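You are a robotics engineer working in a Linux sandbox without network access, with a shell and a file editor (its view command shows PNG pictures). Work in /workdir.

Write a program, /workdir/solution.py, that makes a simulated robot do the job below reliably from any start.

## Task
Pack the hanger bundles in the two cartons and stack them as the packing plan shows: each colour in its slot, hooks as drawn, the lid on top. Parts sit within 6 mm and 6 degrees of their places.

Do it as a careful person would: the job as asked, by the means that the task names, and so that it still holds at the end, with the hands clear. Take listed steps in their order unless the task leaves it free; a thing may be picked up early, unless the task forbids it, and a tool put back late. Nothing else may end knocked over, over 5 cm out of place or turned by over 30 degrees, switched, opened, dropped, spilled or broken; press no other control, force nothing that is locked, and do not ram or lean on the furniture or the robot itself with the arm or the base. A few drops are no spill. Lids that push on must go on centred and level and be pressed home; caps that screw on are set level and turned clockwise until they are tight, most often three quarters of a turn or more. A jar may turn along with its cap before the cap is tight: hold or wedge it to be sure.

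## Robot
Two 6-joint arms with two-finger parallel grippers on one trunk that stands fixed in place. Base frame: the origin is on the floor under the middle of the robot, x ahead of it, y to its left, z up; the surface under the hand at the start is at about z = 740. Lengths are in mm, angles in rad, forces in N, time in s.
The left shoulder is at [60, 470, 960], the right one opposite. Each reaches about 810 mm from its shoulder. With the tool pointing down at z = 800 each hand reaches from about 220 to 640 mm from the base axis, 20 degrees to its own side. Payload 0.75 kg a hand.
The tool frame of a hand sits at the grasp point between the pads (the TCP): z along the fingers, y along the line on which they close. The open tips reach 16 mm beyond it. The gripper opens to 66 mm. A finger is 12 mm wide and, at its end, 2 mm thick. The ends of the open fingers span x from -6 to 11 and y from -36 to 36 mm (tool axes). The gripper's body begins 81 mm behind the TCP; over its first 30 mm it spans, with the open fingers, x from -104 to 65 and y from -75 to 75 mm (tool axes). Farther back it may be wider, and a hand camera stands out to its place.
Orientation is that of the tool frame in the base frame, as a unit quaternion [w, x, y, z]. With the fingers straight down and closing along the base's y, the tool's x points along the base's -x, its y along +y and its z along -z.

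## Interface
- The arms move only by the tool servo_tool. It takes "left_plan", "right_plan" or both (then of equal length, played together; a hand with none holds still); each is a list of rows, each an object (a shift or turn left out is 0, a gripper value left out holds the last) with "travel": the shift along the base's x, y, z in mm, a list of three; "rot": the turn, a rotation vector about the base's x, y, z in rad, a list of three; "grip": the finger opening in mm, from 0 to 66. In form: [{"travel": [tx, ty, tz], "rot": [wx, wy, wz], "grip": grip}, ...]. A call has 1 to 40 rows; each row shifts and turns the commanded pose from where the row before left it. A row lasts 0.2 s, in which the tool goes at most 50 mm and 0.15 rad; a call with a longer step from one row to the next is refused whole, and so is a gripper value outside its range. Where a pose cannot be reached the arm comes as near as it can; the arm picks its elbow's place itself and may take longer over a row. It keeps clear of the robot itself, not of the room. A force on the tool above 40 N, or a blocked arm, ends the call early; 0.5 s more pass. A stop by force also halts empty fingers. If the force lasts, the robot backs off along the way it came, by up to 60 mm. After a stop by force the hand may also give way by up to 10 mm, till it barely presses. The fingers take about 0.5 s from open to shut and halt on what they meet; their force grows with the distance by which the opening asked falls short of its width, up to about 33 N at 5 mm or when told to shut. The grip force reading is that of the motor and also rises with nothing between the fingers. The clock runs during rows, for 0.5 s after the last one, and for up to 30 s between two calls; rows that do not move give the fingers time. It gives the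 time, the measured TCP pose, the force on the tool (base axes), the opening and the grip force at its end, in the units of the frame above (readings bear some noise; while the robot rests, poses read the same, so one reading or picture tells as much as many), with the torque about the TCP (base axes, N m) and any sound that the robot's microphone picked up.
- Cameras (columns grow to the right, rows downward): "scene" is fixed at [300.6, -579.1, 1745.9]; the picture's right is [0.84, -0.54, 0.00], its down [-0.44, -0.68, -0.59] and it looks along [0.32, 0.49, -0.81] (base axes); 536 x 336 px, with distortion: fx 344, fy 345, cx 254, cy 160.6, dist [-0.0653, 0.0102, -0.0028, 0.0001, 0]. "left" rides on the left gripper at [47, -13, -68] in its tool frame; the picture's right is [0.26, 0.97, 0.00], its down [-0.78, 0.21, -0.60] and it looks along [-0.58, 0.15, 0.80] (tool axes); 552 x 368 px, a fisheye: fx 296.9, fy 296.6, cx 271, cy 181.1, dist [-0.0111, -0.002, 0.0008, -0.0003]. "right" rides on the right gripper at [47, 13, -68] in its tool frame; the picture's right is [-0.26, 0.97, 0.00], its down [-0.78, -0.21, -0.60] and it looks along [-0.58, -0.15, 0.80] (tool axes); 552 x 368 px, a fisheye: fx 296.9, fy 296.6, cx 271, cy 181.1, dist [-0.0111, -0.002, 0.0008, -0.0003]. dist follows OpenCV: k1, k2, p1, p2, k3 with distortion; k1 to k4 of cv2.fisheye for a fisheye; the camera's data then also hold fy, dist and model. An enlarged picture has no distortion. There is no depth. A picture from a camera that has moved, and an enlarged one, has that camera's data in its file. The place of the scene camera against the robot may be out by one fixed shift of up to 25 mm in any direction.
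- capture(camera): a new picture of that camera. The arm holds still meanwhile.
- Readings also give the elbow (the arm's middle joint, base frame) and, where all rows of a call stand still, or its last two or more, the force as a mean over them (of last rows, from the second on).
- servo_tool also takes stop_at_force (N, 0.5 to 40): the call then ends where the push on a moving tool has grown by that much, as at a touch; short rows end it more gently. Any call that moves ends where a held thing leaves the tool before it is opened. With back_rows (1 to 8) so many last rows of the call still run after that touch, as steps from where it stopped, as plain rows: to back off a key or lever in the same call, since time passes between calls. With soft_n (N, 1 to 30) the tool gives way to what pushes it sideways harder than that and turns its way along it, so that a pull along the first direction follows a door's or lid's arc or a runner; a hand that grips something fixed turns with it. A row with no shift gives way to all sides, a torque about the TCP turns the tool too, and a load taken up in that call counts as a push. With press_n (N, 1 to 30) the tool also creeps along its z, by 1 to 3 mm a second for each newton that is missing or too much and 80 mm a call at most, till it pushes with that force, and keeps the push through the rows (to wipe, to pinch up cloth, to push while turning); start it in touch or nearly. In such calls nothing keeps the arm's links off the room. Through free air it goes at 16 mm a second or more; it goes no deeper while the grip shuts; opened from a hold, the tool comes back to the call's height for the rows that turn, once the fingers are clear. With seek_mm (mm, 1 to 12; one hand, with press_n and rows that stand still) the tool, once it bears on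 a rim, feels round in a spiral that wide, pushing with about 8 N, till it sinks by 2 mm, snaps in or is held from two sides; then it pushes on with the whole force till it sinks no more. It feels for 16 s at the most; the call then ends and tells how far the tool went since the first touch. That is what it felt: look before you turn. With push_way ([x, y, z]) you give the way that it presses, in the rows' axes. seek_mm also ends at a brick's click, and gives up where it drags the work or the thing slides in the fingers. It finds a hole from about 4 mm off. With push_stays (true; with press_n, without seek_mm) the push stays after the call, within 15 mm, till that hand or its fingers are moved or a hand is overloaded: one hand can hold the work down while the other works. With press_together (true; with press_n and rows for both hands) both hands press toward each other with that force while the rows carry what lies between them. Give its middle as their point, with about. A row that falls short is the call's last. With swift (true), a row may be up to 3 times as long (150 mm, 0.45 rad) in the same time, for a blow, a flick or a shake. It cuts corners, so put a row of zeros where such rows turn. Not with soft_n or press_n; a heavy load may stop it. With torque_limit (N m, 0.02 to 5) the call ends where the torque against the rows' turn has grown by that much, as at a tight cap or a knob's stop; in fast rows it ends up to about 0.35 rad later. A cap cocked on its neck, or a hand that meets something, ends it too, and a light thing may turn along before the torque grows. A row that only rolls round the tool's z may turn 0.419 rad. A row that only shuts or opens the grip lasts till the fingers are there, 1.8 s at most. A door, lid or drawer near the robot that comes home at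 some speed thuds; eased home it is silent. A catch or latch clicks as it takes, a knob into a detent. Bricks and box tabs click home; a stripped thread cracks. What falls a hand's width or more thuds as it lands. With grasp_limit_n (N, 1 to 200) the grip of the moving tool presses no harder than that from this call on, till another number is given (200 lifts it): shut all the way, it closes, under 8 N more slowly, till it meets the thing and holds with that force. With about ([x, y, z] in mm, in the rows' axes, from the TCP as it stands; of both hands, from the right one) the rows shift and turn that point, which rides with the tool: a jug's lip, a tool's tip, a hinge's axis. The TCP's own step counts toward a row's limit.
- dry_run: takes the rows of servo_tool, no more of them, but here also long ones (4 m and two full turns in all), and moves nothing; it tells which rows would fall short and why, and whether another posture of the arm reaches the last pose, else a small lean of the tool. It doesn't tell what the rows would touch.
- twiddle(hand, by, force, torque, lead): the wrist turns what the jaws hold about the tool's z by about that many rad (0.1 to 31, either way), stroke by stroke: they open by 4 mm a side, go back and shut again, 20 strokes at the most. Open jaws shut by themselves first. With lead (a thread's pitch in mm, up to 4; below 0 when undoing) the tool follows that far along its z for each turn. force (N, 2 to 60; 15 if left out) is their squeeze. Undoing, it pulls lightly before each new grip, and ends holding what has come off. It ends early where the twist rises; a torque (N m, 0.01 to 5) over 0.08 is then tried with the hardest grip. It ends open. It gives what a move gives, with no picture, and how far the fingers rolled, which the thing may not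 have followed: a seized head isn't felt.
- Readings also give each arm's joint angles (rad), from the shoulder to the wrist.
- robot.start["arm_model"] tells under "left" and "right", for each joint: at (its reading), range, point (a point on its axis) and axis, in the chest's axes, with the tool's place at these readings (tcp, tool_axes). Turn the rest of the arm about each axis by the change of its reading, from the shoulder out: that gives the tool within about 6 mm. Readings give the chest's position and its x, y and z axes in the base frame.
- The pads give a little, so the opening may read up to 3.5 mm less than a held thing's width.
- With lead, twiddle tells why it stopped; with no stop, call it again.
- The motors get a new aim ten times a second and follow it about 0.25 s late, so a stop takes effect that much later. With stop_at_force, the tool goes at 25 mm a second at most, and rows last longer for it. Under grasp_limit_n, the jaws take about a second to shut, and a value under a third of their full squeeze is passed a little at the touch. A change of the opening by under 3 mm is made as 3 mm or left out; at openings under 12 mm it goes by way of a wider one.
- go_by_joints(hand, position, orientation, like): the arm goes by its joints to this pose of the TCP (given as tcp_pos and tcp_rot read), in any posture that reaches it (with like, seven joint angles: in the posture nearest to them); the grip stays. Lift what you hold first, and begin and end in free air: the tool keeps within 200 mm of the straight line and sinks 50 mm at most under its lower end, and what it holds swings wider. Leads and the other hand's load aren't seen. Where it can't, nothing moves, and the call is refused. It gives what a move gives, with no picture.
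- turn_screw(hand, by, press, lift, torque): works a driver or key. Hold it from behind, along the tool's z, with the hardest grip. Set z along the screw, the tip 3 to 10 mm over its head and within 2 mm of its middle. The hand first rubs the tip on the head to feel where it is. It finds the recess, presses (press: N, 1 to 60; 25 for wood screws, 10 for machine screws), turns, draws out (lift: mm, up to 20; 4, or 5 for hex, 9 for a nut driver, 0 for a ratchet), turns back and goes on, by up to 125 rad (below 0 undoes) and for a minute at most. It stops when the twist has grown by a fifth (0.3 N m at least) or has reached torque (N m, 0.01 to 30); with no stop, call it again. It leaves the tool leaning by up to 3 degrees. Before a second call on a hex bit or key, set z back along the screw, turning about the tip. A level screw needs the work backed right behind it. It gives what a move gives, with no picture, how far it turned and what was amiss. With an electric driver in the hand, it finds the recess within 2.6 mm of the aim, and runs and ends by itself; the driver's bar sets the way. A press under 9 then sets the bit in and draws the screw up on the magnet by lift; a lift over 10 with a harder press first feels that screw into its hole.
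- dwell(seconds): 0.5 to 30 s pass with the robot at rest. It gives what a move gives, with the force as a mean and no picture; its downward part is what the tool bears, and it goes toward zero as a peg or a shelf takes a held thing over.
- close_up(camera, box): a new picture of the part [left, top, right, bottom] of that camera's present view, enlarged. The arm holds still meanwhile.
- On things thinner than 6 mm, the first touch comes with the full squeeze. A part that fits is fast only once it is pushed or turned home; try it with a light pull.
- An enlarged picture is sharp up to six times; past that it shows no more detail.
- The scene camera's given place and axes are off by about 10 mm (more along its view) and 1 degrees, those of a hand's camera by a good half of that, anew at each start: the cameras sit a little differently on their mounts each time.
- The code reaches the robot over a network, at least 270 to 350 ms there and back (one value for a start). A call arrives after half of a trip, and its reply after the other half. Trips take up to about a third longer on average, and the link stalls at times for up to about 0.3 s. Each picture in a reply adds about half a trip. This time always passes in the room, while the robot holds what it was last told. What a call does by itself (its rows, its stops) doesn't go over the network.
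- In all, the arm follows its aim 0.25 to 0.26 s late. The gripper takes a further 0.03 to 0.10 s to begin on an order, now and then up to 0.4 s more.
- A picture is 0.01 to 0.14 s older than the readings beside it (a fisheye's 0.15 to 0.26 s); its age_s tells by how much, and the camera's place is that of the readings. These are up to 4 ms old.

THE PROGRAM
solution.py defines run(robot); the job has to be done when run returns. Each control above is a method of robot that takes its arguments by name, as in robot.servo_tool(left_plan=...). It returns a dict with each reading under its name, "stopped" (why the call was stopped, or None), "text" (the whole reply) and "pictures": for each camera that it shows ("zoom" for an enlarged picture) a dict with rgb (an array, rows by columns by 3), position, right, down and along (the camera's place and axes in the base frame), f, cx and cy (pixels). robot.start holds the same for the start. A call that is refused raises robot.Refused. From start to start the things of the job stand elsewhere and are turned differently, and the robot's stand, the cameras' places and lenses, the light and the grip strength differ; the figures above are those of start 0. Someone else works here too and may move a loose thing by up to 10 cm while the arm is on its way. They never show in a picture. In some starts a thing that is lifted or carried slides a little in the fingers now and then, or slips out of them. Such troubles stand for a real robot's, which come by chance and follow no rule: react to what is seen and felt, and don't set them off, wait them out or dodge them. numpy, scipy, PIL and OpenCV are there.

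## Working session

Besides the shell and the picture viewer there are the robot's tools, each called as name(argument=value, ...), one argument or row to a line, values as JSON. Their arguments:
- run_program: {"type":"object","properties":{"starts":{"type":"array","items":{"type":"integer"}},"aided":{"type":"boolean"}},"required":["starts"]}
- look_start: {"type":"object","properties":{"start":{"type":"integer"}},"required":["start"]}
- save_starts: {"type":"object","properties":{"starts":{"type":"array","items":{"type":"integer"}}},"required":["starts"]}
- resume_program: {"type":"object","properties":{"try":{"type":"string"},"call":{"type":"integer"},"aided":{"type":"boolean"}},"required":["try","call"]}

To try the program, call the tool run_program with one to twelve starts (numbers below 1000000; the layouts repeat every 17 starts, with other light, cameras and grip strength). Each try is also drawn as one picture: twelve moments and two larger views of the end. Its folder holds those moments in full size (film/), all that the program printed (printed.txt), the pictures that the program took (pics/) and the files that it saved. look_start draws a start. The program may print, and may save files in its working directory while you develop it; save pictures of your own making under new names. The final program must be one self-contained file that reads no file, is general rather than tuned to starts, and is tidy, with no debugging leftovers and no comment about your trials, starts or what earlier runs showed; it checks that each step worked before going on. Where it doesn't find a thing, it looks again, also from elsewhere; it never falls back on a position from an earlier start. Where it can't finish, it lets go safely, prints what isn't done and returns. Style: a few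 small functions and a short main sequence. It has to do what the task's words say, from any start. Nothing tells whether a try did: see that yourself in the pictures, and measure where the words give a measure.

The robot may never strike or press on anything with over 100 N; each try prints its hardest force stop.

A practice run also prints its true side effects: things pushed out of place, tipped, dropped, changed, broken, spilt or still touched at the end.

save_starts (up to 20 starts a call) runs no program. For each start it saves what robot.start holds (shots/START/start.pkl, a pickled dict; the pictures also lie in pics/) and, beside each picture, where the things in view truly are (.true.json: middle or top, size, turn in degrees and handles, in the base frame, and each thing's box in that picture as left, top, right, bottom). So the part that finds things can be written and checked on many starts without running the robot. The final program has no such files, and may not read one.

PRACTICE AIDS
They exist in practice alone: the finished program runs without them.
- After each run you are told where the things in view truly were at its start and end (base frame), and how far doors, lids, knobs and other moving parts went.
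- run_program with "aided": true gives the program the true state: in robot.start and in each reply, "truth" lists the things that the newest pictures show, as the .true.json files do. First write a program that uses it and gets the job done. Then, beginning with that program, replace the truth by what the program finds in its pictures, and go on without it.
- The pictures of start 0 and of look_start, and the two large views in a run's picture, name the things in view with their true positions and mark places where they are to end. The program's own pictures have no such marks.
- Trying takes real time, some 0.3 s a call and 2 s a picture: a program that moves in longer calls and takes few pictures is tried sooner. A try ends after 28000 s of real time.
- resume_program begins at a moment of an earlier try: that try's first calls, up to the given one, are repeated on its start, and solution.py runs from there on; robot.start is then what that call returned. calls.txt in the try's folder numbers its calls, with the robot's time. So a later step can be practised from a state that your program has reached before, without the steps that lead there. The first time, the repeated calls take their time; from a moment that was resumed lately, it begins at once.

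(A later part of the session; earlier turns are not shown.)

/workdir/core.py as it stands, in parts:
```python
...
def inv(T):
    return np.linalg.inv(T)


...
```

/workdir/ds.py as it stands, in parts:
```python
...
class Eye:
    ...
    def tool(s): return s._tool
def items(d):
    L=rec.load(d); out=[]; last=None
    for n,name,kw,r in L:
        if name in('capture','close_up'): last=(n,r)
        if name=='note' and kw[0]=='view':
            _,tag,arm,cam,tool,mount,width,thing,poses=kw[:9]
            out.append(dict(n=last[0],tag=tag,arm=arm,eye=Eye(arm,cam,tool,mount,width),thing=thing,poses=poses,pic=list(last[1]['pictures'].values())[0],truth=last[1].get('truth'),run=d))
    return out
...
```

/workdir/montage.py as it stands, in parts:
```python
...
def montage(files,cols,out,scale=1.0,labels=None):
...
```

```bash
cd /workdir && cat src/60_planning.py base_dev.py e2.py ds.py rec.py dbg.py offline.py build.py
```

```text
# ------------------------------------------------------------------ planning

FIXED = [box((-400, 1300), (-1200, 1200), (0, TABLE)), box((-400, 185), (-650, 650), (0, 835)),
         box((-400, -40), (-150, 150), (0, 1600)), box((-40, 135), (400, 540), (0, 1010)),
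         box((-40, 135), (-540, -400), (0, 1010))]
BODY_POINTS = surface(FOREARM, 45), surface(HAND, 28), surface(FINGERS, 28)
JOINT_MM = np.array([450, 450, 350, 130, 190, 110])
MARGIN, STEP_COST = 15, 3
SET_DOWN = spread(3, 3, .6, .15, .15, 1.5)


class Thing:
    """Something that rides on a base: a place of its own, an arm or another thing."""

    def __init__(self, name, shape, base, offset=np.eye(4)):
        self.name, self.shape, self.base, self.offset = name, shape, base, offset

    def pose(self):
        return self.base.pose() @ self.offset

    def rest_on(self, base, T):
        self.base, self.offset = base, inv(base.pose()) @ T


class Station:
    """Where a thing rests on a base, how far above that it is let go and is just clear, and where it comes in."""

    def __init__(self, base, rest=np.eye(4), drop=0, hover=12, aside=0):
        self.base, self.rest, self.aside = base, rest, aside
        self.ways = raised(rest, [drop, hover, hover]) @ move(Y, [0, 0, aside])

    def poses(self):
        return self.base.pose() @ self.ways


def on_table(x, y, yaw):
    return Station(Place(pose(x, y, TABLE, yaw), SET_DOWN))


def on_carton(carton, height, yaw=0):
    return Station(carton, pose(z=height, yaw=yaw), 0, CARTON_HIGH - height + 8)


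def in_carton(carton, slot, entry):
    rest = pose(0, (3 - slot) * SLOT_PITCH, FLOOR)
    return Station(carton, rest, 26, TOOTH_TIPS - FLOOR + 8, (slot - entry) * SLOT_PITCH)


def in_rack(rack, slot, turned):
    return Station(rack, pose(0, (slot - 3) * RACK_PITCH, RACK_FLOOR, turned * np.pi), 10, RACK_TIPS - RACK_FLOOR + 8)


def body_points(arm, q):
    """Points on the forearm, the hand and the fingers."""
    frames = arm.frames(q)
    return [apply(frames[..., link, :, :], points) for link, points in zip((9, 14, 14), BODY_POINTS)]


def reach_costs(arms, shape, ways):
    """Strain of each arm and grasp over the poses of stations."""
    tools = ways[..., None, :, :] @ shape.grasps
    tools = np.concatenate([tools, tools[..., :1, :, :, :] @ shape.back], -4)
    return np.concatenate([strain(arm.solve(tools)).max(-2) for arm in arms], -1)


def route(arm, start, goal, obstacles, load=None, hold=np.eye(4)):
    """Joint waypoints around the obstacles that keep a load upright, or None."""
    def clearance(q):
        points = body_points(arm, q) + ([apply(arm.tool(q) @ hold, load.points)] if load else [])
        return gaps(np.concatenate(points, -2), obstacles).min(-1)

    def allowed(q):
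        near_ends = norm((q[:, None] - ends) * JOINT_MM) / 5 + end_gaps - 3
        level = (arm.tool(q) @ hold)[:, 2, 2] > (least_level if load else -2)
        return level & (clearance(q) > np.minimum(near_ends.min(1), MARGIN))

    ends = np.array([start, goal])
    end_gaps, least_level = clearance(ends), min(.92, (arm.tool(start) @ hold)[2, 2] - .02)
    for width in (0, 50, 90, 140):
        count = 3 * width
        T = arm.tool(start + np.clip(RANDOM.uniform(-.2, 1.2, (count, 1)), 0, 1) * (goal - start)) @ hold
        shift = RANDOM.normal([0, 0, width], width, (count, 3))
        T[:, :3, :3] = pose(yaw=RANDOM.normal(0, width / 150, count) + (yaw_of(T) if load else 0))[:, :3, :3] @ (
            np.eye(3) if load else T[:, :3, :3])
        T[:, :3, 3] += shift
        nodes = arm.solve(T @ inv(hold))
        nodes = nodes[within_reach(nodes)]
        path = shortest_way(np.vstack([ends, nodes[allowed(nodes)]]), allowed)
        if path is not None:
            return path


def shortest_way(nodes, allowed):
    """From node 0 to node 1 by straight joint moves, each checked only when it is wanted."""
    lengths, checked = norm((nodes[:, None] - nodes) * JOINT_MM) + 40, set()
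    for _ in range(150):
        after = dijkstra(lengths, indices=1, return_predecessors=True)[1]
        if after[0] < 0:
            return None
        way = [0]
        while way[-1] != 1:
            i, j = way[-1], after[way[-1]]
            if (i, j) not in checked and not allowed(np.linspace(nodes[i], nodes[j], int(lengths[i, j] / 16))).all():
                lengths[i, j] = lengths[j, i] = np.inf
                break
            checked.add((i, j))
            way.append(j)
        else:
            return nodes[way[1:]]


class Planner:
    """Chooses grasps, ways and places for the arms among the things."""

    def __init__(self, arms):
        self.arms, self.things, self.table = arms, [], None

    def hulls(self, *without):
        return np.vstack([FIXED] + [thing.pose() @ thing.shape.hull for thing in self.things
                                    if thing not in without and thing.base not in without])

    def obstacles(self, arm, *without):
        other = self.arms[arm is self.arms[0]]
        frames = other.frames(other.q)
        return np.vstack([self.hulls(*without), frames[9] @ FOREARM, frames[14] @ (HAND + FINGERS)])

    def room(self, thing, spots):
        """How clear of the others and how far inside the known table a thing would stand at (x, y, yaw)."""
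        foot = surface(thing.shape.hull[:1] @ np.diag([1, 1, 1e-3, 1]), 48)
        foot = np.unique(foot[abs(apply(inv(thing.shape.hull[0]), foot)).max(1) > .99] * [1, 1, 0], axis=0)
        points = apply(pose(spots[:, 0], spots[:, 1], TABLE + 25, spots[:, 2]), foot)
        inside = np.minimum(points[..., :2] - self.table[0], self.table[1] - points[..., :2]).min((1, 2))
        return gaps(points, self.hulls(thing)).min(1), inside

    def table_stops(self, thing):
        """Free places on the table at which a thing can be taken anew."""
        spots = RANDOM.uniform([*self.table[0], -np.pi], [*self.table[1], np.pi], (3000, 3))
        spots = np.vstack([spots, [*thing.pose()[:2, 3], yaw_of(thing.pose())] + RANDOM.normal(0, [50, 50, .7], (300, 3))])
        clear, inside = self.room(thing, spots)
        return [on_table(*spot) for spot in RANDOM.permutation(spots[(clear > MARGIN + 3) & (inside > -10)])[:160]]

    def stack_spot(self, carton, tiers):
        """The (x, y, yaw) from which the slots of both tiers are easiest to fill with their bundles."""
        spots = np.mgrid[self.table[0, 0] + 60:740:22, -450:450:15, -np.pi:np.pi:np.pi / 12].reshape(3, -1).T
        for step in (1, .4, .15):
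            clear, inside = self.room(carton, spots)
            usable = (clear > 7) & (inside > -40)
            spots, costs = spots[usable], ((25 - clear) / 14) ** 2 + (np.minimum(inside, 0) / 22) ** 2
            costs = costs[usable] + sum(self.tier_costs(spots, NESTED * i, bundles) for i, bundles in enumerate(tiers))
            if not np.isfinite(costs).any():
                raise Trouble('no place for the stack')
            best = spots[np.argsort(costs)[:10]]
            spots = np.vstack([best, best.repeat(40, 0) + RANDOM.normal(0, step * np.array([12, 10, .1]), (400, 3))])
        return best[0]

    def tier_costs(self, spots, height, bundles):
        ways = pose(0, [[-3 * SLOT_PITCH], [3 * SLOT_PITCH]], [TOOTH_TIPS + 8, CARTON_HIGH + MARGIN + 3])
        tools = pose(spots[:, 0], spots[:, 1], TABLE + height, spots[:, 2])[:, None, None] @ ways
        costs = np.concatenate([strain(arm.solve(tools[..., None, :, :] @ BUNDLE.grasps)) for arm in self.arms], -1)
        put = np.maximum(costs[:, :, 0].max(1), costs[:, :, 1].min(1)) + np.tile(BUNDLE.effort, 2)
        ways = np.array([self.open_way(bundle, Station(bundle)).poses() for bundle in bundles])
        take, turned = (reach_costs(self.arms, BUNDLE, ways @ move(RZ, turn)) for turn in (0, np.pi))
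        by_a_stop = STEP_COST + (put + np.minimum(take, turned).min(0)).min(1)
        return np.minimum((put + take[:, None]).min(2), by_a_stop).mean(0)

    def open_way(self, thing, station):
        """Raise a station's last pose until the thing is above all low things near it."""
        others = self.hulls(thing)
        others = others[others[:, 2, 3] + abs(others[:, 2, :3]).sum(1) < (station.base.pose() @ station.rest)[2, 3] + 145]
        for _ in range(40):
            if gaps(apply(station.poses()[2], thing.shape.points), others).min() > MARGIN + 1:
                break
            station.ways[2] = raised(station.ways[2], 4)
        return station

    def fits(self, arm, thing, grasp, station):
        """Whether the arm has room to hold a thing at a station and to come and go."""
        ways = station.poses()
        q = arm.solve(np.vstack([ways @ grasp, [ways[0] @ grasp @ thing.shape.back]]))
        forearm, hand, fingers = body_points(arm, q)
        others = self.hulls(thing)
        return (abs(np.diff(q[[3, 0, 1, 2]], axis=0)).max() < 1.2
                and gaps(np.hstack([forearm, hand]), others).min() > 2
                and gaps(hand[0], ways[0] @ thing.shape.hull).min() > 2
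                and (thing.shape is BUNDLE or gaps(fingers, others).min() > 2))

    def first_move(self, thing, goals, stops):
        """The first arm and grasp, and all stations, of the moves that bring a thing to one of the goals."""
        shape, stations = thing.shape, [self.open_way(thing, s) for s in (Station(thing), *goals, *stops)]
        holds = [(arm, grasp) for arm in self.arms for grasp in shape.grasps]
        costs = reach_costs(self.arms, shape, np.array([station.poses() for station in stations]))
        costs, checked = costs + [[abs(station.aside) / 80] for station in stations], set()
        while chain := cheapest_chain(costs, np.tile(shape.effort, 2) + STEP_COST, len(goals)):
            for s, g in chain:
                if (s, g) not in checked and not self.fits(holds[g][0], thing, holds[g][1], stations[s]):
                    costs[s, g] = np.inf
                    break
                checked.add((s, g))
            else:
                s, g = chain[1]
                arm, grasp = holds[g]
                ends = arm.solve(np.array([stations[0].poses()[2], stations[s].poses()[2]]) @ grasp)
                if route(arm, *ends, self.hulls(thing), shape, inv(grasp)) is not None:
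                    return arm, grasp, [stations[0]] + [stations[s] for s, g in chain[1::2]]
                costs[0, g] = np.inf
        raise Trouble(f'no way to move the {thing.name}')


def cheapest_chain(costs, effort, goals):
    """(station, grasp) at both ends of each move from station 0 to one of the goals that follow it."""
    to_go = np.full(len(costs), np.inf)
    to_go[1:goals + 1] = 0
    for _ in range(4):
        holding = (costs + to_go[:, None]).min(0) + effort
        to_go = np.minimum(to_go, (costs + holding).min(1))
    chain, s = [], 0
    while 0 < to_go[s] < np.inf:
        g = np.argmin(costs[s] + holding)
        chain.append((s, g))
        s = np.argmin(costs[:, g] + to_go)
        chain.append((s, g))
    return chain
import sys; sys.path.insert(0,'/workdir')
import time
def tpose(t): return pose(t['centre'][0],t['centre'][1],t['centre'][2]-t['size'][2]/2,t['yaw']*DEG)
def xyz(T): return np.r_[T[:3,3],Rotation.from_matrix(T[:3,:3]).as_euler('ZYX',degrees=True)]
np.set_printoptions(precision=1,suppress=True,linewidth=190)
class DevScene(Planner):
    def other(s,arm): return s.arms[arm is s.arms[0]]
    def build(s,L):
        g=lambda n:tpose([t for t in L if n in t['name']][0]); pin=spread(.7,.7,.4,.05,.05,.4)
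        s.yellow,s.green,s.lid=[Thing(n,sh,Place(g(n),pin)) for n,sh in(('yellow',CARTON),('green',CARTON),('lid',LID))]
        s.card=Thing('card',CARD,Place(pose(*g('lid')[:3,3])@pose(140,20,0,-np.pi/2),pin)); s.racks=[]; s.bundles=[]
        for sg in(1,-1):
            b=sorted([t for t in L if 'bundle' in t['name'] and t['centre'][1]*sg>0],key=lambda t:t['centre'][0])
            c=np.array([t['centre'] for t in b]); idx=[0,1,2,3,4,5,6] if len(b)==7 else [0,2,3,4,5,6] if norm(c[1]-c[0])>40 else [0,1,2,3,4,6]
            k=np.polyfit(np.array(idx)-3,c[:,:2],1); R=pose(*k[1],740,np.arctan2(k[0,1],k[0,0])-np.pi/2)
            rack=Thing('rack',RACK,Place(R,pin)); s.racks.append(rack)
            for i in range(7):
                t=b[idx.index(i)] if i in idx else dict(name='white hanger bundle',yaw=-90)
                st=in_rack(rack,i,t['yaw']>0); s.bundles.append(Thing(t['name'].split()[0]+f" {'LR'[sg<0]}{i}",BUNDLE,rack,st.rest))
        s.things=[s.yellow,s.green,s.lid,s.card]+s.racks+s.bundles
        P=np.vstack([surface(t.pose()@t.shape.hull,300) for t in s.things])[:,:2]; s.table=np.array([P.min(0),P.max(0)])
    def travel(s,arm,T,load=None,**k):
        q=arm.solve(T)
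        if not within_reach(q,2*DEG): raise Trouble('cannot reach')
        path=route(arm,arm.q,q,s.obstacles(arm,load),load and load.shape,load.offset if load else np.eye(4))
        if path is None: raise Trouble('no way')
        arm.follow(path,**k)
    def park(s,arm):
        T=pointing(270,540*arm.side,1100,0)
        if norm((arm.tool()-T)[:3,3])>20: s.travel(arm,T)
    def stops(s,thing):
        if thing.shape is not BUNDLE: return s.table_stops(thing)
        return [in_rack(r,i,t) for r in s.racks for i in range(7) for t in(0,1) if all(b is thing or b.base is not r or abs(b.offset[1,3]-(i-3)*RACK_PITCH)>10 for b in s.bundles)]
    def released(s,thing,st):
        if thing.shape is BUNDLE: thing.base,thing.offset=st.base,st.rest
        else: thing.base,thing.offset=Place(st.poses()[0],SET_DOWN),np.eye(4)
    def first_move(s,thing,goals,stops):
        t=time.time(); arm,g,sts=Planner.first_move(s,thing,goals,stops); st=sts[1]; w=st.poses()
        s.say(f"{thing.name}: {arm.name} tilt {np.degrees(np.arccos(-g[2,2])):.0f} at {g[:2,3].round()} -> {'GOAL' if st in goals else 'stop'} {xyz(w[0])[:4].round()} aside {st.aside:.0f} up {sts[0].ways[2][2,3]:.0f},{w[2][2,3]-w[0][2,3]:.0f} ({time.time()-t:.1f}s)",st in goals and thing.shape is BUNDLE)
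        return arm,g,sts
exec(open('/workdir/base_dev.py').read())
from rec import Recorder
import traceback
class Aided(DevScene):
    def __init__(s,robot):
        s.r=Recorder(robot); Planner.__init__(s,[Arm(s.r,h) for h in ('left','right')]); s.cam=SceneCamera(robot.start['pictures']['scene']); s.S=Survey(s.arms+[s.cam]); s.f=open('log.txt','w')
        s.build(s.r.capture(camera='scene')['truth']); s.marks=[s.yellow,s.green,s.lid]; s.clock=0
        for a in s.arms: s.park(a)
        s.r.capture(camera='scene')
        for a in s.arms:
            for r,ang,z,head,tilt,roll in ((300,0,1080,0,0,0),(330,30,1050,50,10,15),(380,50,1040,-10,-10,-10),(380,10,1050,70,0,-20),(420,40,1030,40,20,0),(330,20,1060,-40,-5,10)):
                g=-a.side; s.travel(a,pointing(60+r*np.cos(ang*DEG),g*(-470+r*np.sin(ang*DEG)),z,g*head,tilt,g*roll),rest=1); s.look(a,'survey')
            s.park(a)
    def say(s,t,minor=0): print(f"{s.r.n:3d} {s.r.last.get('clock',0):4.0f}",t,file=s.f,flush=True)
    def true(s,thing):
        c=apply(thing.pose(),[(0,0,{BUNDLE:63.5,CARTON:76,LID:25}[thing.shape])])[0]
        L=[t for t in s.r.last['truth'] if thing.name.split()[0] in t['name']]
        if not L: return None,'unlisted'
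        t=min(L,key=lambda t:norm(np.array(t['centre'])-c)); e=thing.pose()[:3,:3].T@(np.array(t['centre'])-c)
        return t,f"true-believed {e} yaw {wrap(t['yaw']*DEG-yaw_of(thing.pose()))/DEG:.1f} tilt {t['tilt']} (bel {np.degrees(np.arccos(min(1,thing.pose()[2,2]))):.1f}) z {t['foot_top_z']}"
    def look(s,a,tag,thing=None):
        v=View(s.r.capture(camera=a.name)['pictures'][a.name],a)
        if a.width>25 and not any(t.base is a for t in s.things): sight_fingers(s.S,v); s.S.solve()
        v.cover_fingers(); o=''
        for m in s.marks:
            if not isinstance(m.base,Place): continue
            t,e=s.true(m)
            if t and (norm(np.array(t['centre'][:2])-m.pose()[:2,3])>4 or abs(wrap(t['yaw']*DEG-yaw_of(m.pose())))>2*DEG): s.say(f'!!! {m.name} elsewhere {e}'); s.pin(m,t)
            Z,cov=s.S.expect(v,m.base); f=Fit(v,m.shape,Z,cov,np.vstack([inv(v.pose())@t.pose()@t.shape.boxes for t in s.things if t is not m and t.shape is not CARD]))
            if f.share>.6 and f.count>50: s.S.add(f,m.base); s.S.solve()
            if f.count: o+=f' {m.name[0]}:{f.share:.2f}/{f.count}'
        s.r.note('view',tag,a.name,v.pose(),a.tool(),a.mount(),a.width,thing and thing.name,{t.name+(str(s.racks.index(t)) if t in s.racks else ''):t.pose() for t in s.things}); return o
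    def pin(s,m,t): m.base,m.offset=Place(tpose(t),spread(.7,.7,.4,.05,.05,.4)),np.eye(4)
    def zoom(s,P,size):
        c=s.r.start['pictures']['scene']; v=View(c,s.cam); u=v.project(apply(inv(v.pose()),[P]))[0]; w=size*c['f']/norm(np.array(P)-c['position'])/2
        s.r.close_up(camera='scene',box=[float(x) for x in (max(0,u[0]-w),max(0,u[1]-w*.62),min(535,u[0]+w),min(335,u[1]+w*.62))])
    def check(s,a,thing):
        o=s.look(a,'before',thing); t,e=s.true(thing); s.say(f'  before {e}{o}')
        if t and thing.shape is BUNDLE and 3<norm(np.array(t['centre'][:2])-thing.pose()[:2,3])<110 and not(thing.name.startswith('white R')): s.say('!!! bundle elsewhere'); thing.rest_on(thing.base,tpose(t))
    def grasped(s,a,thing,grasp):
        e=log(grasp@thing.offset); s.say(f"  shut width {a.width} force {s.r.last[a.name+'_grasp_force']} grasp error {e[:3]} {e[3:]/DEG}")
        T=thing.offset; T=T@grasp  # pinch frame in the tool frame
        e=log(T); e[[1,3,5]]=0; thing.offset=exp(e)@inv(grasp)
    def check_held(s,a,thing,base=None):
        o=s.look(a,'held' if base is None else 'over',thing); t,e=s.true(thing); s.say(f"  {'held' if base is None else 'over'} w {a.width} {e}{o}")
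        if a.width<thing.shape.thick-3: raise Trouble('lost')
        if thing.shape is not BUNDLE and t and t['tilt']<3:
            T=thing.pose(); c=apply(T,[(0,0,t['size'][2]/2 if 0 else {CARTON:76,LID:25}[thing.shape])])[0]; T[:3,3]+=np.array(t['centre'])-c; thing.rest_on(a,T)
        if base is not None and thing.pose()[2,3]>base.pose()[2,3]+150 and (thing.shape is not BUNDLE or s.r.n%2): s.zoom(thing.pose()[:3,3]+[0,0,20],420); s.r.note('zoom',thing.name,thing.pose(),base.pose())
    def entered(s,a,thing,T):
        e=log(inv(T@thing.offset)@thing.pose()); s.say(f"  down {e[:3]} {e[3:]/DEG} force {s.r.last[a.name+'_force']} {s.true(thing)[1]}")
    def check_put(s,a,thing,st):
        if thing.shape is not BUNDLE:
            t,e=s.true(thing); s.say('  put '+e)
            if t: s.pin(thing,t)
        o=s.look(a,'after',thing); s.say(f'  after {s.true(thing)[1]}{o}')
def run(robot):
    s=Aided(robot)
    try: do_job(s); print('done')
    except Trouble as e: s.say(f'TROUBLE {e}'); print('TROUBLE',e)
    s.r.capture(camera='scene')
"""views of an aided recording, with the believed poses at that time"""
from dbg import *
class Eye:
    def __init__(s,name,cam,tool,mount,width): s.name,s.cam,s._tool,s._mount,s.width,s.q=name,cam,tool,mount,width,np.zeros(6)
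    def camera(s,q): return s.cam,None
    def mount(s): return s._mount
    def tool(s): return s._tool
def items(d):
    L=rec.load(d); out=[]; last=None
    for n,name,kw,r in L:
        if name in('capture','close_up'): last=(n,r)
        if name=='note' and kw[0]=='view':
            _,tag,arm,cam,tool,mount,width,thing,poses=kw[:9]
            out.append(dict(n=last[0],tag=tag,arm=arm,eye=Eye(arm,cam,tool,mount,width),thing=thing,poses=poses,pic=list(last[1]['pictures'].values())[0],truth=last[1].get('truth'),run=d))
    return out
def view(it):
    v=View(rec.pic(it['pic']),it['eye']); v.cover_fingers(); return v
"""dev only: record / replay the robot"""
import pickle,copy,glob,numpy as np,cv2,time
def strip(r):
    r=dict(r); r['pictures']={k:{a:b for a,b in v.items() if a!='rgb'} for k,v in r.get('pictures',{}).items()}; r.pop('text',None); return r
class Recorder:
    def __init__(s,robot):
        s.r=robot; s.start=robot.start; s.Refused=robot.Refused; s.f=open('rec.pkl','wb'); s.n=0; s.last=robot.start; s.put('start',{},robot.start)
    def put(s,name,kw,r):
        x=strip(r)
        if r.get('stopped') or 'sound' in r.get('text','').lower() or 'heard' in r.get('text','').lower(): x['text']=r.get('text')
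        pickle.dump((s.n,name,kw,x),s.f); s.f.flush()
    def note(s,*a): pickle.dump((s.n,'note',a,None),s.f); s.f.flush()
    def __getattr__(s,name):
        def call(**kw):
            s.n+=1
            r=getattr(s.r,name)(**kw); s.put(name,kw,r); s.last=r; return r
        return call
def load(d):
    f=open(d+'/rec.pkl','rb'); out=[]
    while True:
        try: out.append(pickle.load(f))
        except EOFError: return out
def fill(d,n,r):
    r=dict(r); r['pictures']={k:dict(v,rgb=cv2.imread(f'{d}/pics/{n:03d}_{k}.png')[...,::-1].copy()) for k,v in r['pictures'].items()}; return r
def load(d,pictures=True):
    f=open(d+'/rec.pkl','rb'); out=[]
    while True:
        try: out.append(pickle.load(f))
        except Exception: break
    files=[p for p in sorted(glob.glob(d+'/pics/*.png'),key=lambda p:int(p.split('/')[-1].split('_')[0])) if '/000_' not in p]
    for n,name,kw,r in out:
        for k,v in (r or {}).get('pictures',{}).items():
            v['file']=f'{d}/pics/000_{k}.png' if name=='start' else files.pop(0)
            assert v['file'].endswith(k+'.png'),(v['file'],k)
    return out
def pic(v): return dict(v,rgb=cv2.imread(v['file'])[...,::-1].copy())
from core import *
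import pickle,time,os
from montage import montage
np.set_printoptions(precision=2,suppress=True,linewidth=190)
def tw(v): return np.r_[v[:3],v[3:]/DEG]
def draw(view,fits,k=1,mask=False):
    im=cv2.resize(view.picture['rgb'][...,::-1],None,fx=k,fy=k,interpolation=cv2.INTER_CUBIC)
    if mask:
        cs,_=cv2.findContours(cv2.resize(view.covered,None,fx=k,fy=k),cv2.RETR_LIST,cv2.CHAIN_APPROX_SIMPLE); cv2.drawContours(im,cs,-1,(255,0,255),1)
    for f in fits:
        if len(f.edges)==0: continue
        u,n,_=trace(view,f.edges,f.pose); d=nearest_steps(view,f.edges,u,n,2)
        for p,e in zip(u,d): cv2.circle(im,tuple(np.round((p+.5)*k-.5).astype(int)),1,(0,255,0) if abs(e)<.9 else (0,0,255),-1)
    return im
def tpose(t): return pose(t['centre'][0],t['centre'][1],t['centre'][2]-t['size'][2]/2,t['yaw']*DEG)
def xyz(T): return np.r_[T[:3,3],Rotation.from_matrix(T[:3,:3]).as_euler('ZYX',degrees=True)]
import rec
def calibrated(d,verbose=False):
    """aided recording -> survey, list of (n, view, truth)"""
    L=rec.load(d)
    class R: start=L[0][3]
    arms={h:Arm(R,h) for h in ('left','right')}; cam=SceneCamera(R.start['pictures']['scene']); S=Survey(list(arms.values())+[cam]); last=R.start; B={}; out=[]
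    for n,name,kw,r in L:
        if name=='servo_tool': last=r
        if name not in ('capture','close_up'): continue
        h=kw['camera']; a=arms.get(h,cam)
        if h in arms: a.read(last)
        v=View(rec.pic(list(r['pictures'].values())[0]),a); v.width=getattr(a,'width',0); v.n=n; v.truth=r['truth']; out.append(v)
        if h in arms:
            if a.width>40 and name=='capture': sight_fingers(S,v); S.solve()
            v.cover_fingers()
        now=[]
        for t in r['truth']:
            if 'carton' in t['name'] and t['tilt']==0 and t['foot_top_z'][0] in (740,884,870):
                k=(t['name'],*t['centre'],t['yaw']); B.setdefault(k,(Place(tpose(t),spread(.4,.4,.2,.02,.02,.3)),LID if 'lid' in t['name'] else CARTON)); now.append(B[k])
        for pl,sh in now:
            Z,cov=S.expect(v,pl); f=Fit(v,sh,Z,cov,[(inv(v.pose())@p2.pose(),s2.boxes) for p2,s2 in now if p2 is not pl])
            if f.share>.6 and f.count>50: S.add(f,pl); S.solve()
    return S,out
def rectify(v,T,us,vs,ax=(0,2),level=0,gain=1):
    P=np.full((len(vs),len(us),3),float(level)); P[...,ax[0]]=us[None]; P[...,ax[1]]=vs[:,None]
    u=v.project(apply(inv(v.pose())@T,P)).astype(np.float32); im=cv2.remap(v.picture['rgb'][...,::-1],u,None,cv2.INTER_CUBIC); im=np.clip(im*float(gain),0,255).astype(np.uint8)
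    for g in range(-200,201,20):
        for arr,vert in ((us,1),(vs,0)):
            i=int(np.argmin(abs(arr-g)))
            if abs(arr[i]-g)<.3:
                sl=(slice(None,None,3),i) if vert else (i,slice(None,None,3)); im[sl]=(0,255,0) if g else (0,0,255)
                cv2.putText(im,str(g),(i+2,10) if vert else (0,i-2),0,.4,(0,255,255))
    return im
from core import *
exec(open('base_dev.py').read())
import pickle
from lay import layout
class FakeArm(Arm):
    rows=0; calls=0
    def follow(s,path,speed=42,grip=None,rest=0): FakeArm.rows+=len(s.paced(np.vstack([s.q,path]),speed)); FakeArm.calls+=1; s.q=np.array(path[-1])
    def grip(s,w): FakeArm.calls+=2
class Off(DevScene):
    def say(s,t,minor=0):
        if not minor or V: print('   ',t)
    def check(s,*a): pass
    grasped=check_held=entered=check_put=check
V='-v' in sys.argv
for k in [int(a) for a in sys.argv[1:] if a!='-v'] or range(17):
    class R: start=pickle.load(open(f'shots/{k}/start.pkl','rb'))
    s=Off([FakeArm(R,h) for h in('left','right')]); s.build(layout(k)); t=time.time(); FakeArm.rows=FakeArm.calls=0; print(k)
    try: do_job(s); print(f'  ok {time.time()-t:.0f}s rows {FakeArm.rows} calls {FakeArm.calls}')
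    except Trouble as e: print('  FAILED',e)
import sys,glob
parts=sorted(glob.glob('/workdir/src/[0-9]*.py'))
s=''.join(open(p).read() for p in parts)
open('/workdir/core.py','w').write(s)
for t in sys.argv[1:]: s+='\n\n'+open(t).read()
open('/workdir/solution.py','w').write(s)
```

View /workdir/start0/pics/000_scene.png

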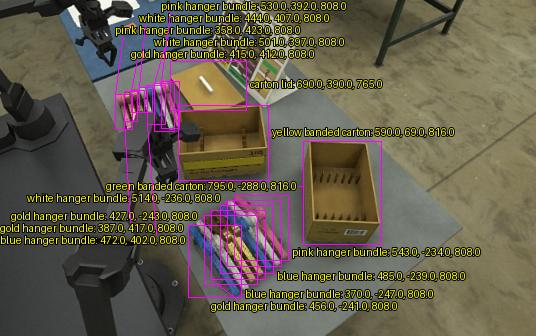

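```bash
cd /workdir && cat montage.py lay.py && export OMP_NUM_THREADS=1 && python3 -c "
from ds import *
I=items('runs/011_start14')
for it in I[:30]: print(it['n'],it['tag'],it['arm'],it['thing'],it['pic']['file'].split('/')[-1])
ims=[cv2.imread(it['pic']['file']) for it in I if it['tag']=='survey']
cv2.imwrite('v/m.png',np.vstack([np.hstack(ims[i:i+3]) for i in range(0,12,3)]))
"; ls runs/011_start14/pics | head -20
```

```text
import sys,cv2,numpy as np
def montage(files,cols,out,scale=1.0,labels=None):
    ims=[cv2.imread(f) if isinstance(f,str) else f for f in files]
    h=max(i.shape[0] for i in ims); w=max(i.shape[1] for i in ims)
    rows=(len(ims)+cols-1)//cols
    M=np.zeros((rows*h,cols*w,3),np.uint8)
    for k,i in enumerate(ims):
        i=i.copy()
        if labels: cv2.putText(i,str(labels[k]),(3,14),cv2.FONT_HERSHEY_SIMPLEX,0.5,(0,255,0),1)
        M[k//cols*h:k//cols*h+i.shape[0],k%cols*w:k%cols*w+i.shape[1]]=i
    if scale!=1: M=cv2.resize(M,None,fx=scale,fy=scale,interpolation=cv2.INTER_CUBIC if scale>1 else cv2.INTER_AREA)
    cv2.imwrite(out,M)
if __name__=='__main__':
    montage(sys.argv[4:],int(sys.argv[2]),sys.argv[1],float(sys.argv[3]),labels=[f.split('/')[-1] for f in sys.argv[4:]])
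import json,glob,numpy as np
def layout(s):
    T={}
    for f in sorted(glob.glob(f'/workdir/shots/{s}/**/*.true.json',recursive=True)):
        d=json.load(open(f))
        for t in (d if isinstance(d,list) else d.get('things',d)):
            T[(t['name'],tuple(np.round(t.get('centre',t.get('middle')))))]=t
    return list(T.values())
if __name__=='__main__':
    print(open(sorted(glob.glob('/workdir/shots/0/**/*.true.json',recursive=True))[0]).read()[:700])
    for s in range(17):
        L=layout(s); o=f'{s:2d} '
        for n in ('yellow','green','lid'):
            t=[t for t in L if n in t['name']]
            o+=f"{n[0]}:"+(f"({t[0]['centre'][0]:4.0f},{t[0]['centre'][1]:5.0f},{t[0]['yaw']:5.0f}) " if t else '?')
        for sg in (1,-1):
            b=sorted([t for t in L if 'bundle' in t['name'] and t['centre'][1]*sg>0],key=lambda t:t['centre'][0])
            o+=f" | {'L' if sg>0 else 'R'} ({b[0]['centre'][0]:.0f},{b[0]['centre'][1]:.0f})-({b[-1]['centre'][0]:.0f},{b[-1]['centre'][1]:.0f}) y{b[0]['yaw']:.0f}"
        print(o)
6 survey left None 007_left.png
8 survey left None 010_left.png
10 survey left None 012_left.png
12 survey left None 015_left.png
14 survey left None 017_left.png
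16 survey left None 020_left.png
19 survey right None 024_right.png
21 survey right None 026_right.png
23 survey right None 029_right.png
25 survey right None 031_right.png
27 survey right None 034_right.png
29 survey right None 036_right.png
32 before left yellow 041_left.png
38 held left yellow 048_left.png
40 over left yellow 051_left.png
42 over left yellow 053_left.png
46 after left yellow 058_left.png
49 before right blue R0 062_right.png
53 held right blue R0 067_right.png
55 over right blue R0 069_right.png
59 over right blue R0 074_right.png
64 after right blue R0 080_right.png
66 before right blue R4 083_right.png
72 held right blue R4 090_right.png
74 over right blue R4 093_right.png
76 over right blue R4 095_right.png
82 after right blue R4 102_right.png
84 before right pink R6 104_right.png
90 held right pink R6 111_right.png
92 over right pink R6 114_right.png
000_left.json
000_left.png
000_right.json
000_right.png
000_scene.json
000_scene.png
001_scene.json
001_scene.png
005_scene.json
005_scene.png
007_left.json
007_left.png
010_left.json
010_left.png
012_left.json
012_left.png
015_left.json
015_left.png
017_left.json
017_left.png
```

View /workdir/v/m.png

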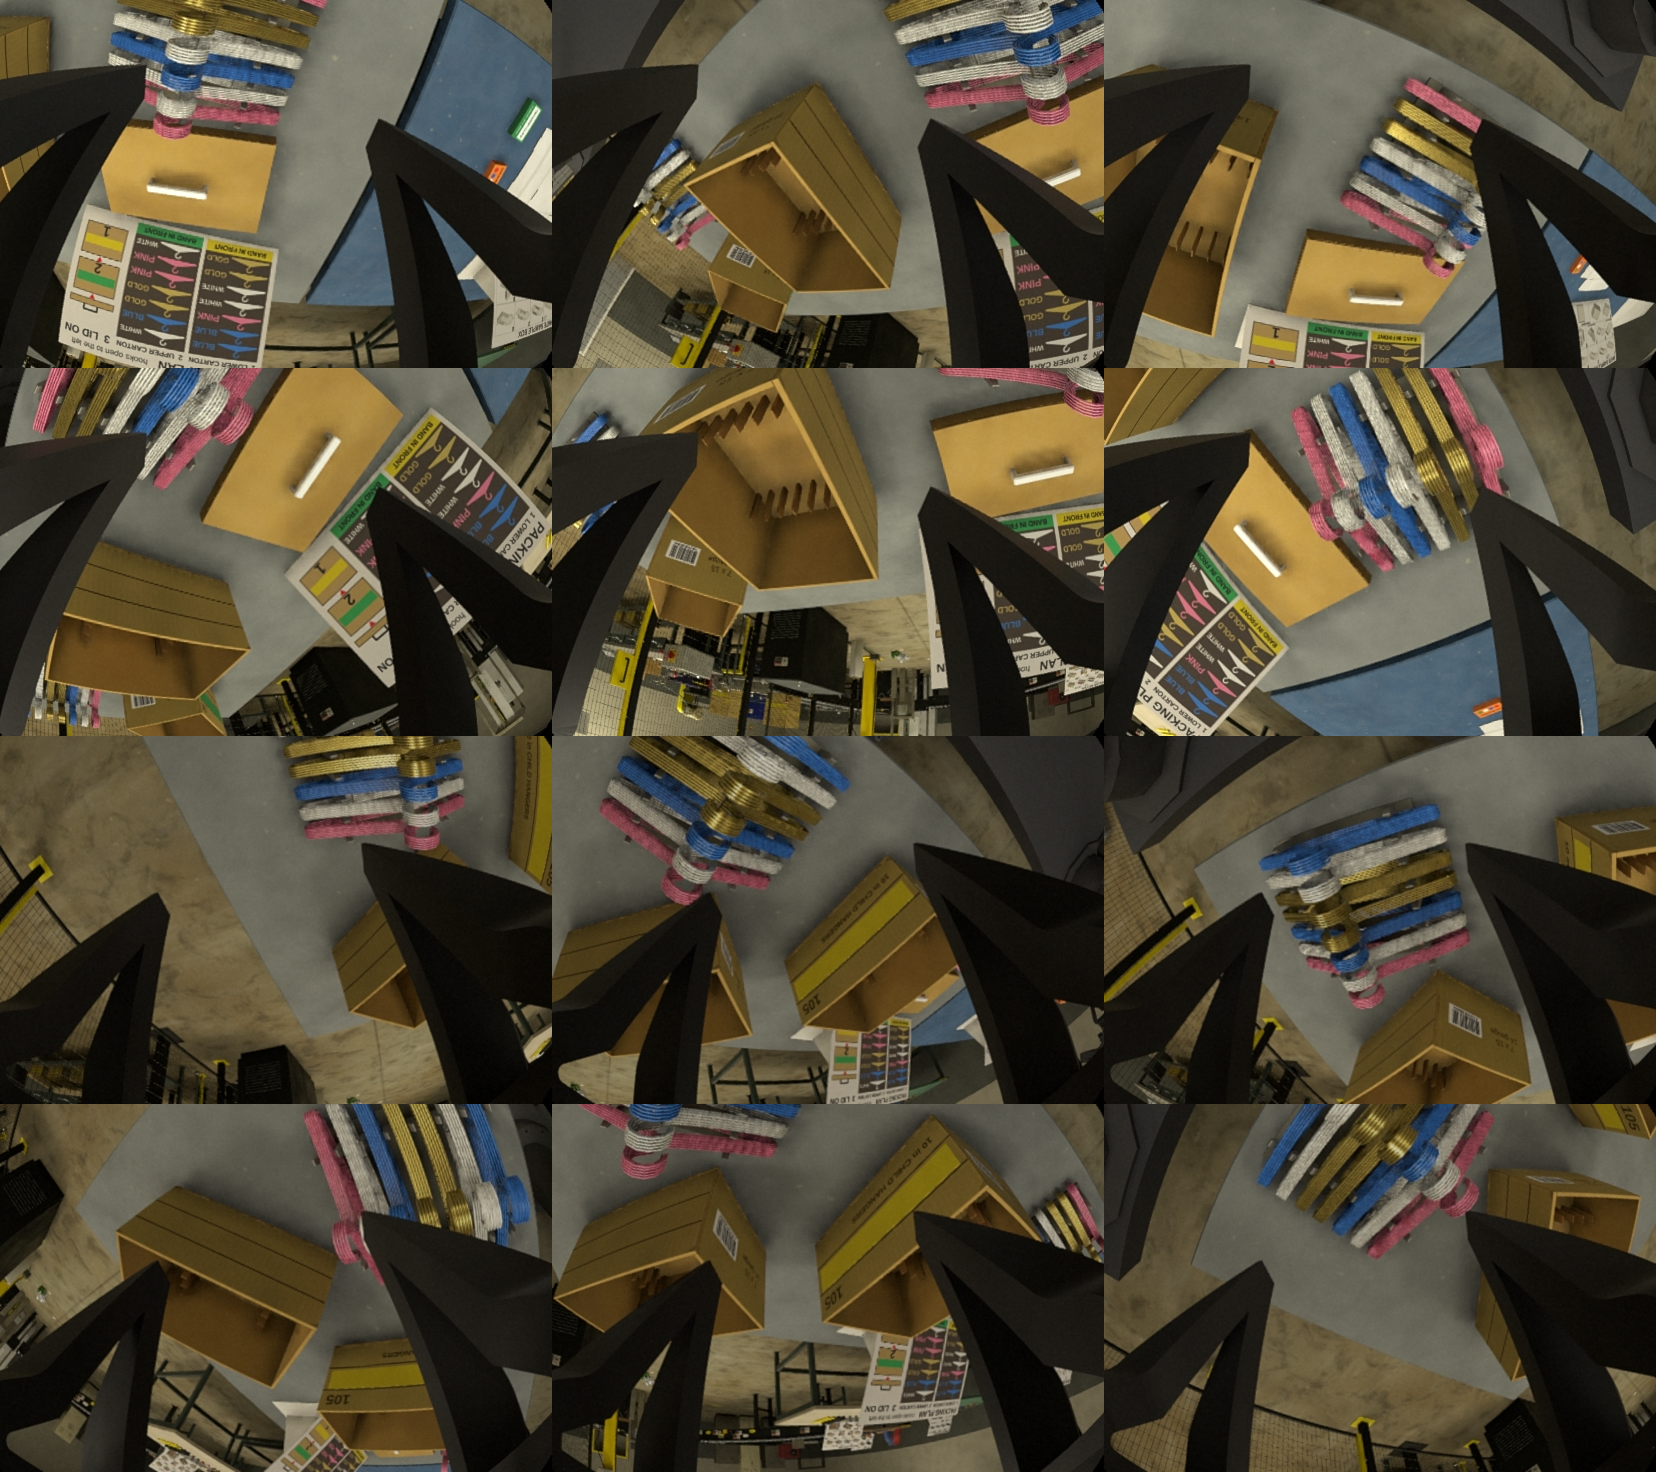

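```bash
cd /workdir && export OMP_NUM_THREADS=1 && tail -22 runs/011_start12/log.txt | cut -c1-190; python3 -c "
from ds import *
ims=[];lab=[]
for d in ('14','3'):
  I=items('runs/011_start'+d)
  B=[i for i,it in enumerate(I) if it['tag']=='before' and it['thing'].split()[0] in('blue','pink','gold','white') and ' ' in it['thing']]
  for i in B[:14:3][:4]:
    for it in I[i:i+2]:
      T=inv(it['poses'][it['thing']])@it['eye'].tool()
      ims.append(it['pic']['file']); lab.append(f\"{it['tag']} {it['thing']} zx {T[0,2]:.2f} xx {T[0,0]:.1f}\")
montage(ims,4,'v/m.png',0.85,lab)
"
```

```text
170    0 green: right tilt 32 at [136. -31.] -> GOAL [324.  68. 884. -90.] aside 0 up 16,28 (0.5s)
172    0   before true-believed [ 0.5  0.8 -0.1] yaw 0.1 tilt 0 (bel 0.0) z [740.0, 892.0] g:0.78/114
174  290   shut width 4.5 force 32.3 grasp error [ 0.6 -0.4  0.6] [ 0. -0.  0.]
176    0   held w 4.5 true-believed [ 1.8 -0.2 -2.7] yaw 0.0 tilt 1 (bel 0.3) z [747.0, 906.0]
178    0   over w 4.5 true-believed [0.7 0.3 0.3] yaw -0.6 tilt 2 (bel 0.4) z [906.0, 1067.0]
181    0   over w 4.5 true-believed [-0.5  0.1 -0.1] yaw -0.1 tilt 1 (bel 0.1) z [899.0, 1057.0]
183  302   down [-3.4  0.1  3.5] [0.1 0.4 0.3] force [-0.1, 0.1, 3.3] true-believed [-0.7 -0.8  0.6] yaw -0.5 tilt 1 (bel 0.4) z [886.0, 1042.0]
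185  305   put true-believed [-1.5 -0.8  0.1] yaw -0.2 tilt 0 (bel 0.0) z [884.0, 1036.0]
186    0   after true-believed [0.1 0.2 0.2] yaw -0.1 tilt 0 (bel 0.0) z [884.0, 1036.0] g:0.80/105
186    0 white L3: left tilt 35 at [-14.   0.] -> GOAL [396.  69. 921. -90.] aside -24 up 144,135 (0.1s)
189    0   before true-believed [-0.3  0.2  0.5] yaw -0.3 tilt 0 (bel 0.0) z [744.0, 871.0] y:0.65/11 g:0.74/20 l:0.70/31
192  318   shut width 16.3 force 31.8 grasp error [-0.5 -0.1  0.9] [-0.   0.   0.3]
194    0   held w 16.3 true-believed [-0.8  0.   0.4] yaw -0.1 tilt 1 (bel 0.4) z [885.0, 1015.0] y:0.92/33 g:0.46/67 l:1.00/55
196    0   over w 16.3 true-believed [0.2 0.2 0.6] yaw 0.4 tilt 1 (bel 0.4) z [1054.0, 1184.0] g:1.00/85
198    0   over w 16.3 true-believed [-0.6  1.2  0.6] yaw 0.0 tilt 0 (bel 0.2) z [967.0, 1097.0] g:0.93/69
199  330   down [-0.7 -0.7 -2. ] [-0.5  0.2  0.4] force [7.1, -6.5, 1.8] true-believed [-0.3  0.2  0.6] yaw 0.5 tilt 1 (bel 0.6) z [946.0, 1076.0]
200  332   down [-1.2 -0.1 -0.6] [ 0.   0.1 -0.1] force [8.6, -6.8, -0.1] true-believed [-0.7  0.2  1.2] yaw -0.1 tilt 0 (bel 0.1) z [920.0, 1049.0]
203    0   after true-believed [-1.7  0.9  2.7] yaw -0.2 tilt 0 (bel 0.0) z [897.0, 1024.0] g:0.81/102
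203    0 blue L4: left tilt 35 at [-14.   0.] -> GOAL [372.  69. 921. -90.] aside 0 up 144,135 (0.1s)
205    0   before true-believed [-0.1  0.3  0.5] yaw -0.3 tilt 0 (bel 0.0) z [744.0, 871.0] y:0.87/20 g:0.24/6 l:0.89/49
208  345   shut width 16.3 force 32.2 grasp error [-1.1 -0.3 -0.4] [-0.1  0.2 -0.3]
209  348 TROUBLE the left arm was stopped: stopped in row 5 (left hand): the held thing left the tool; the commanded pose is now the measured one
```

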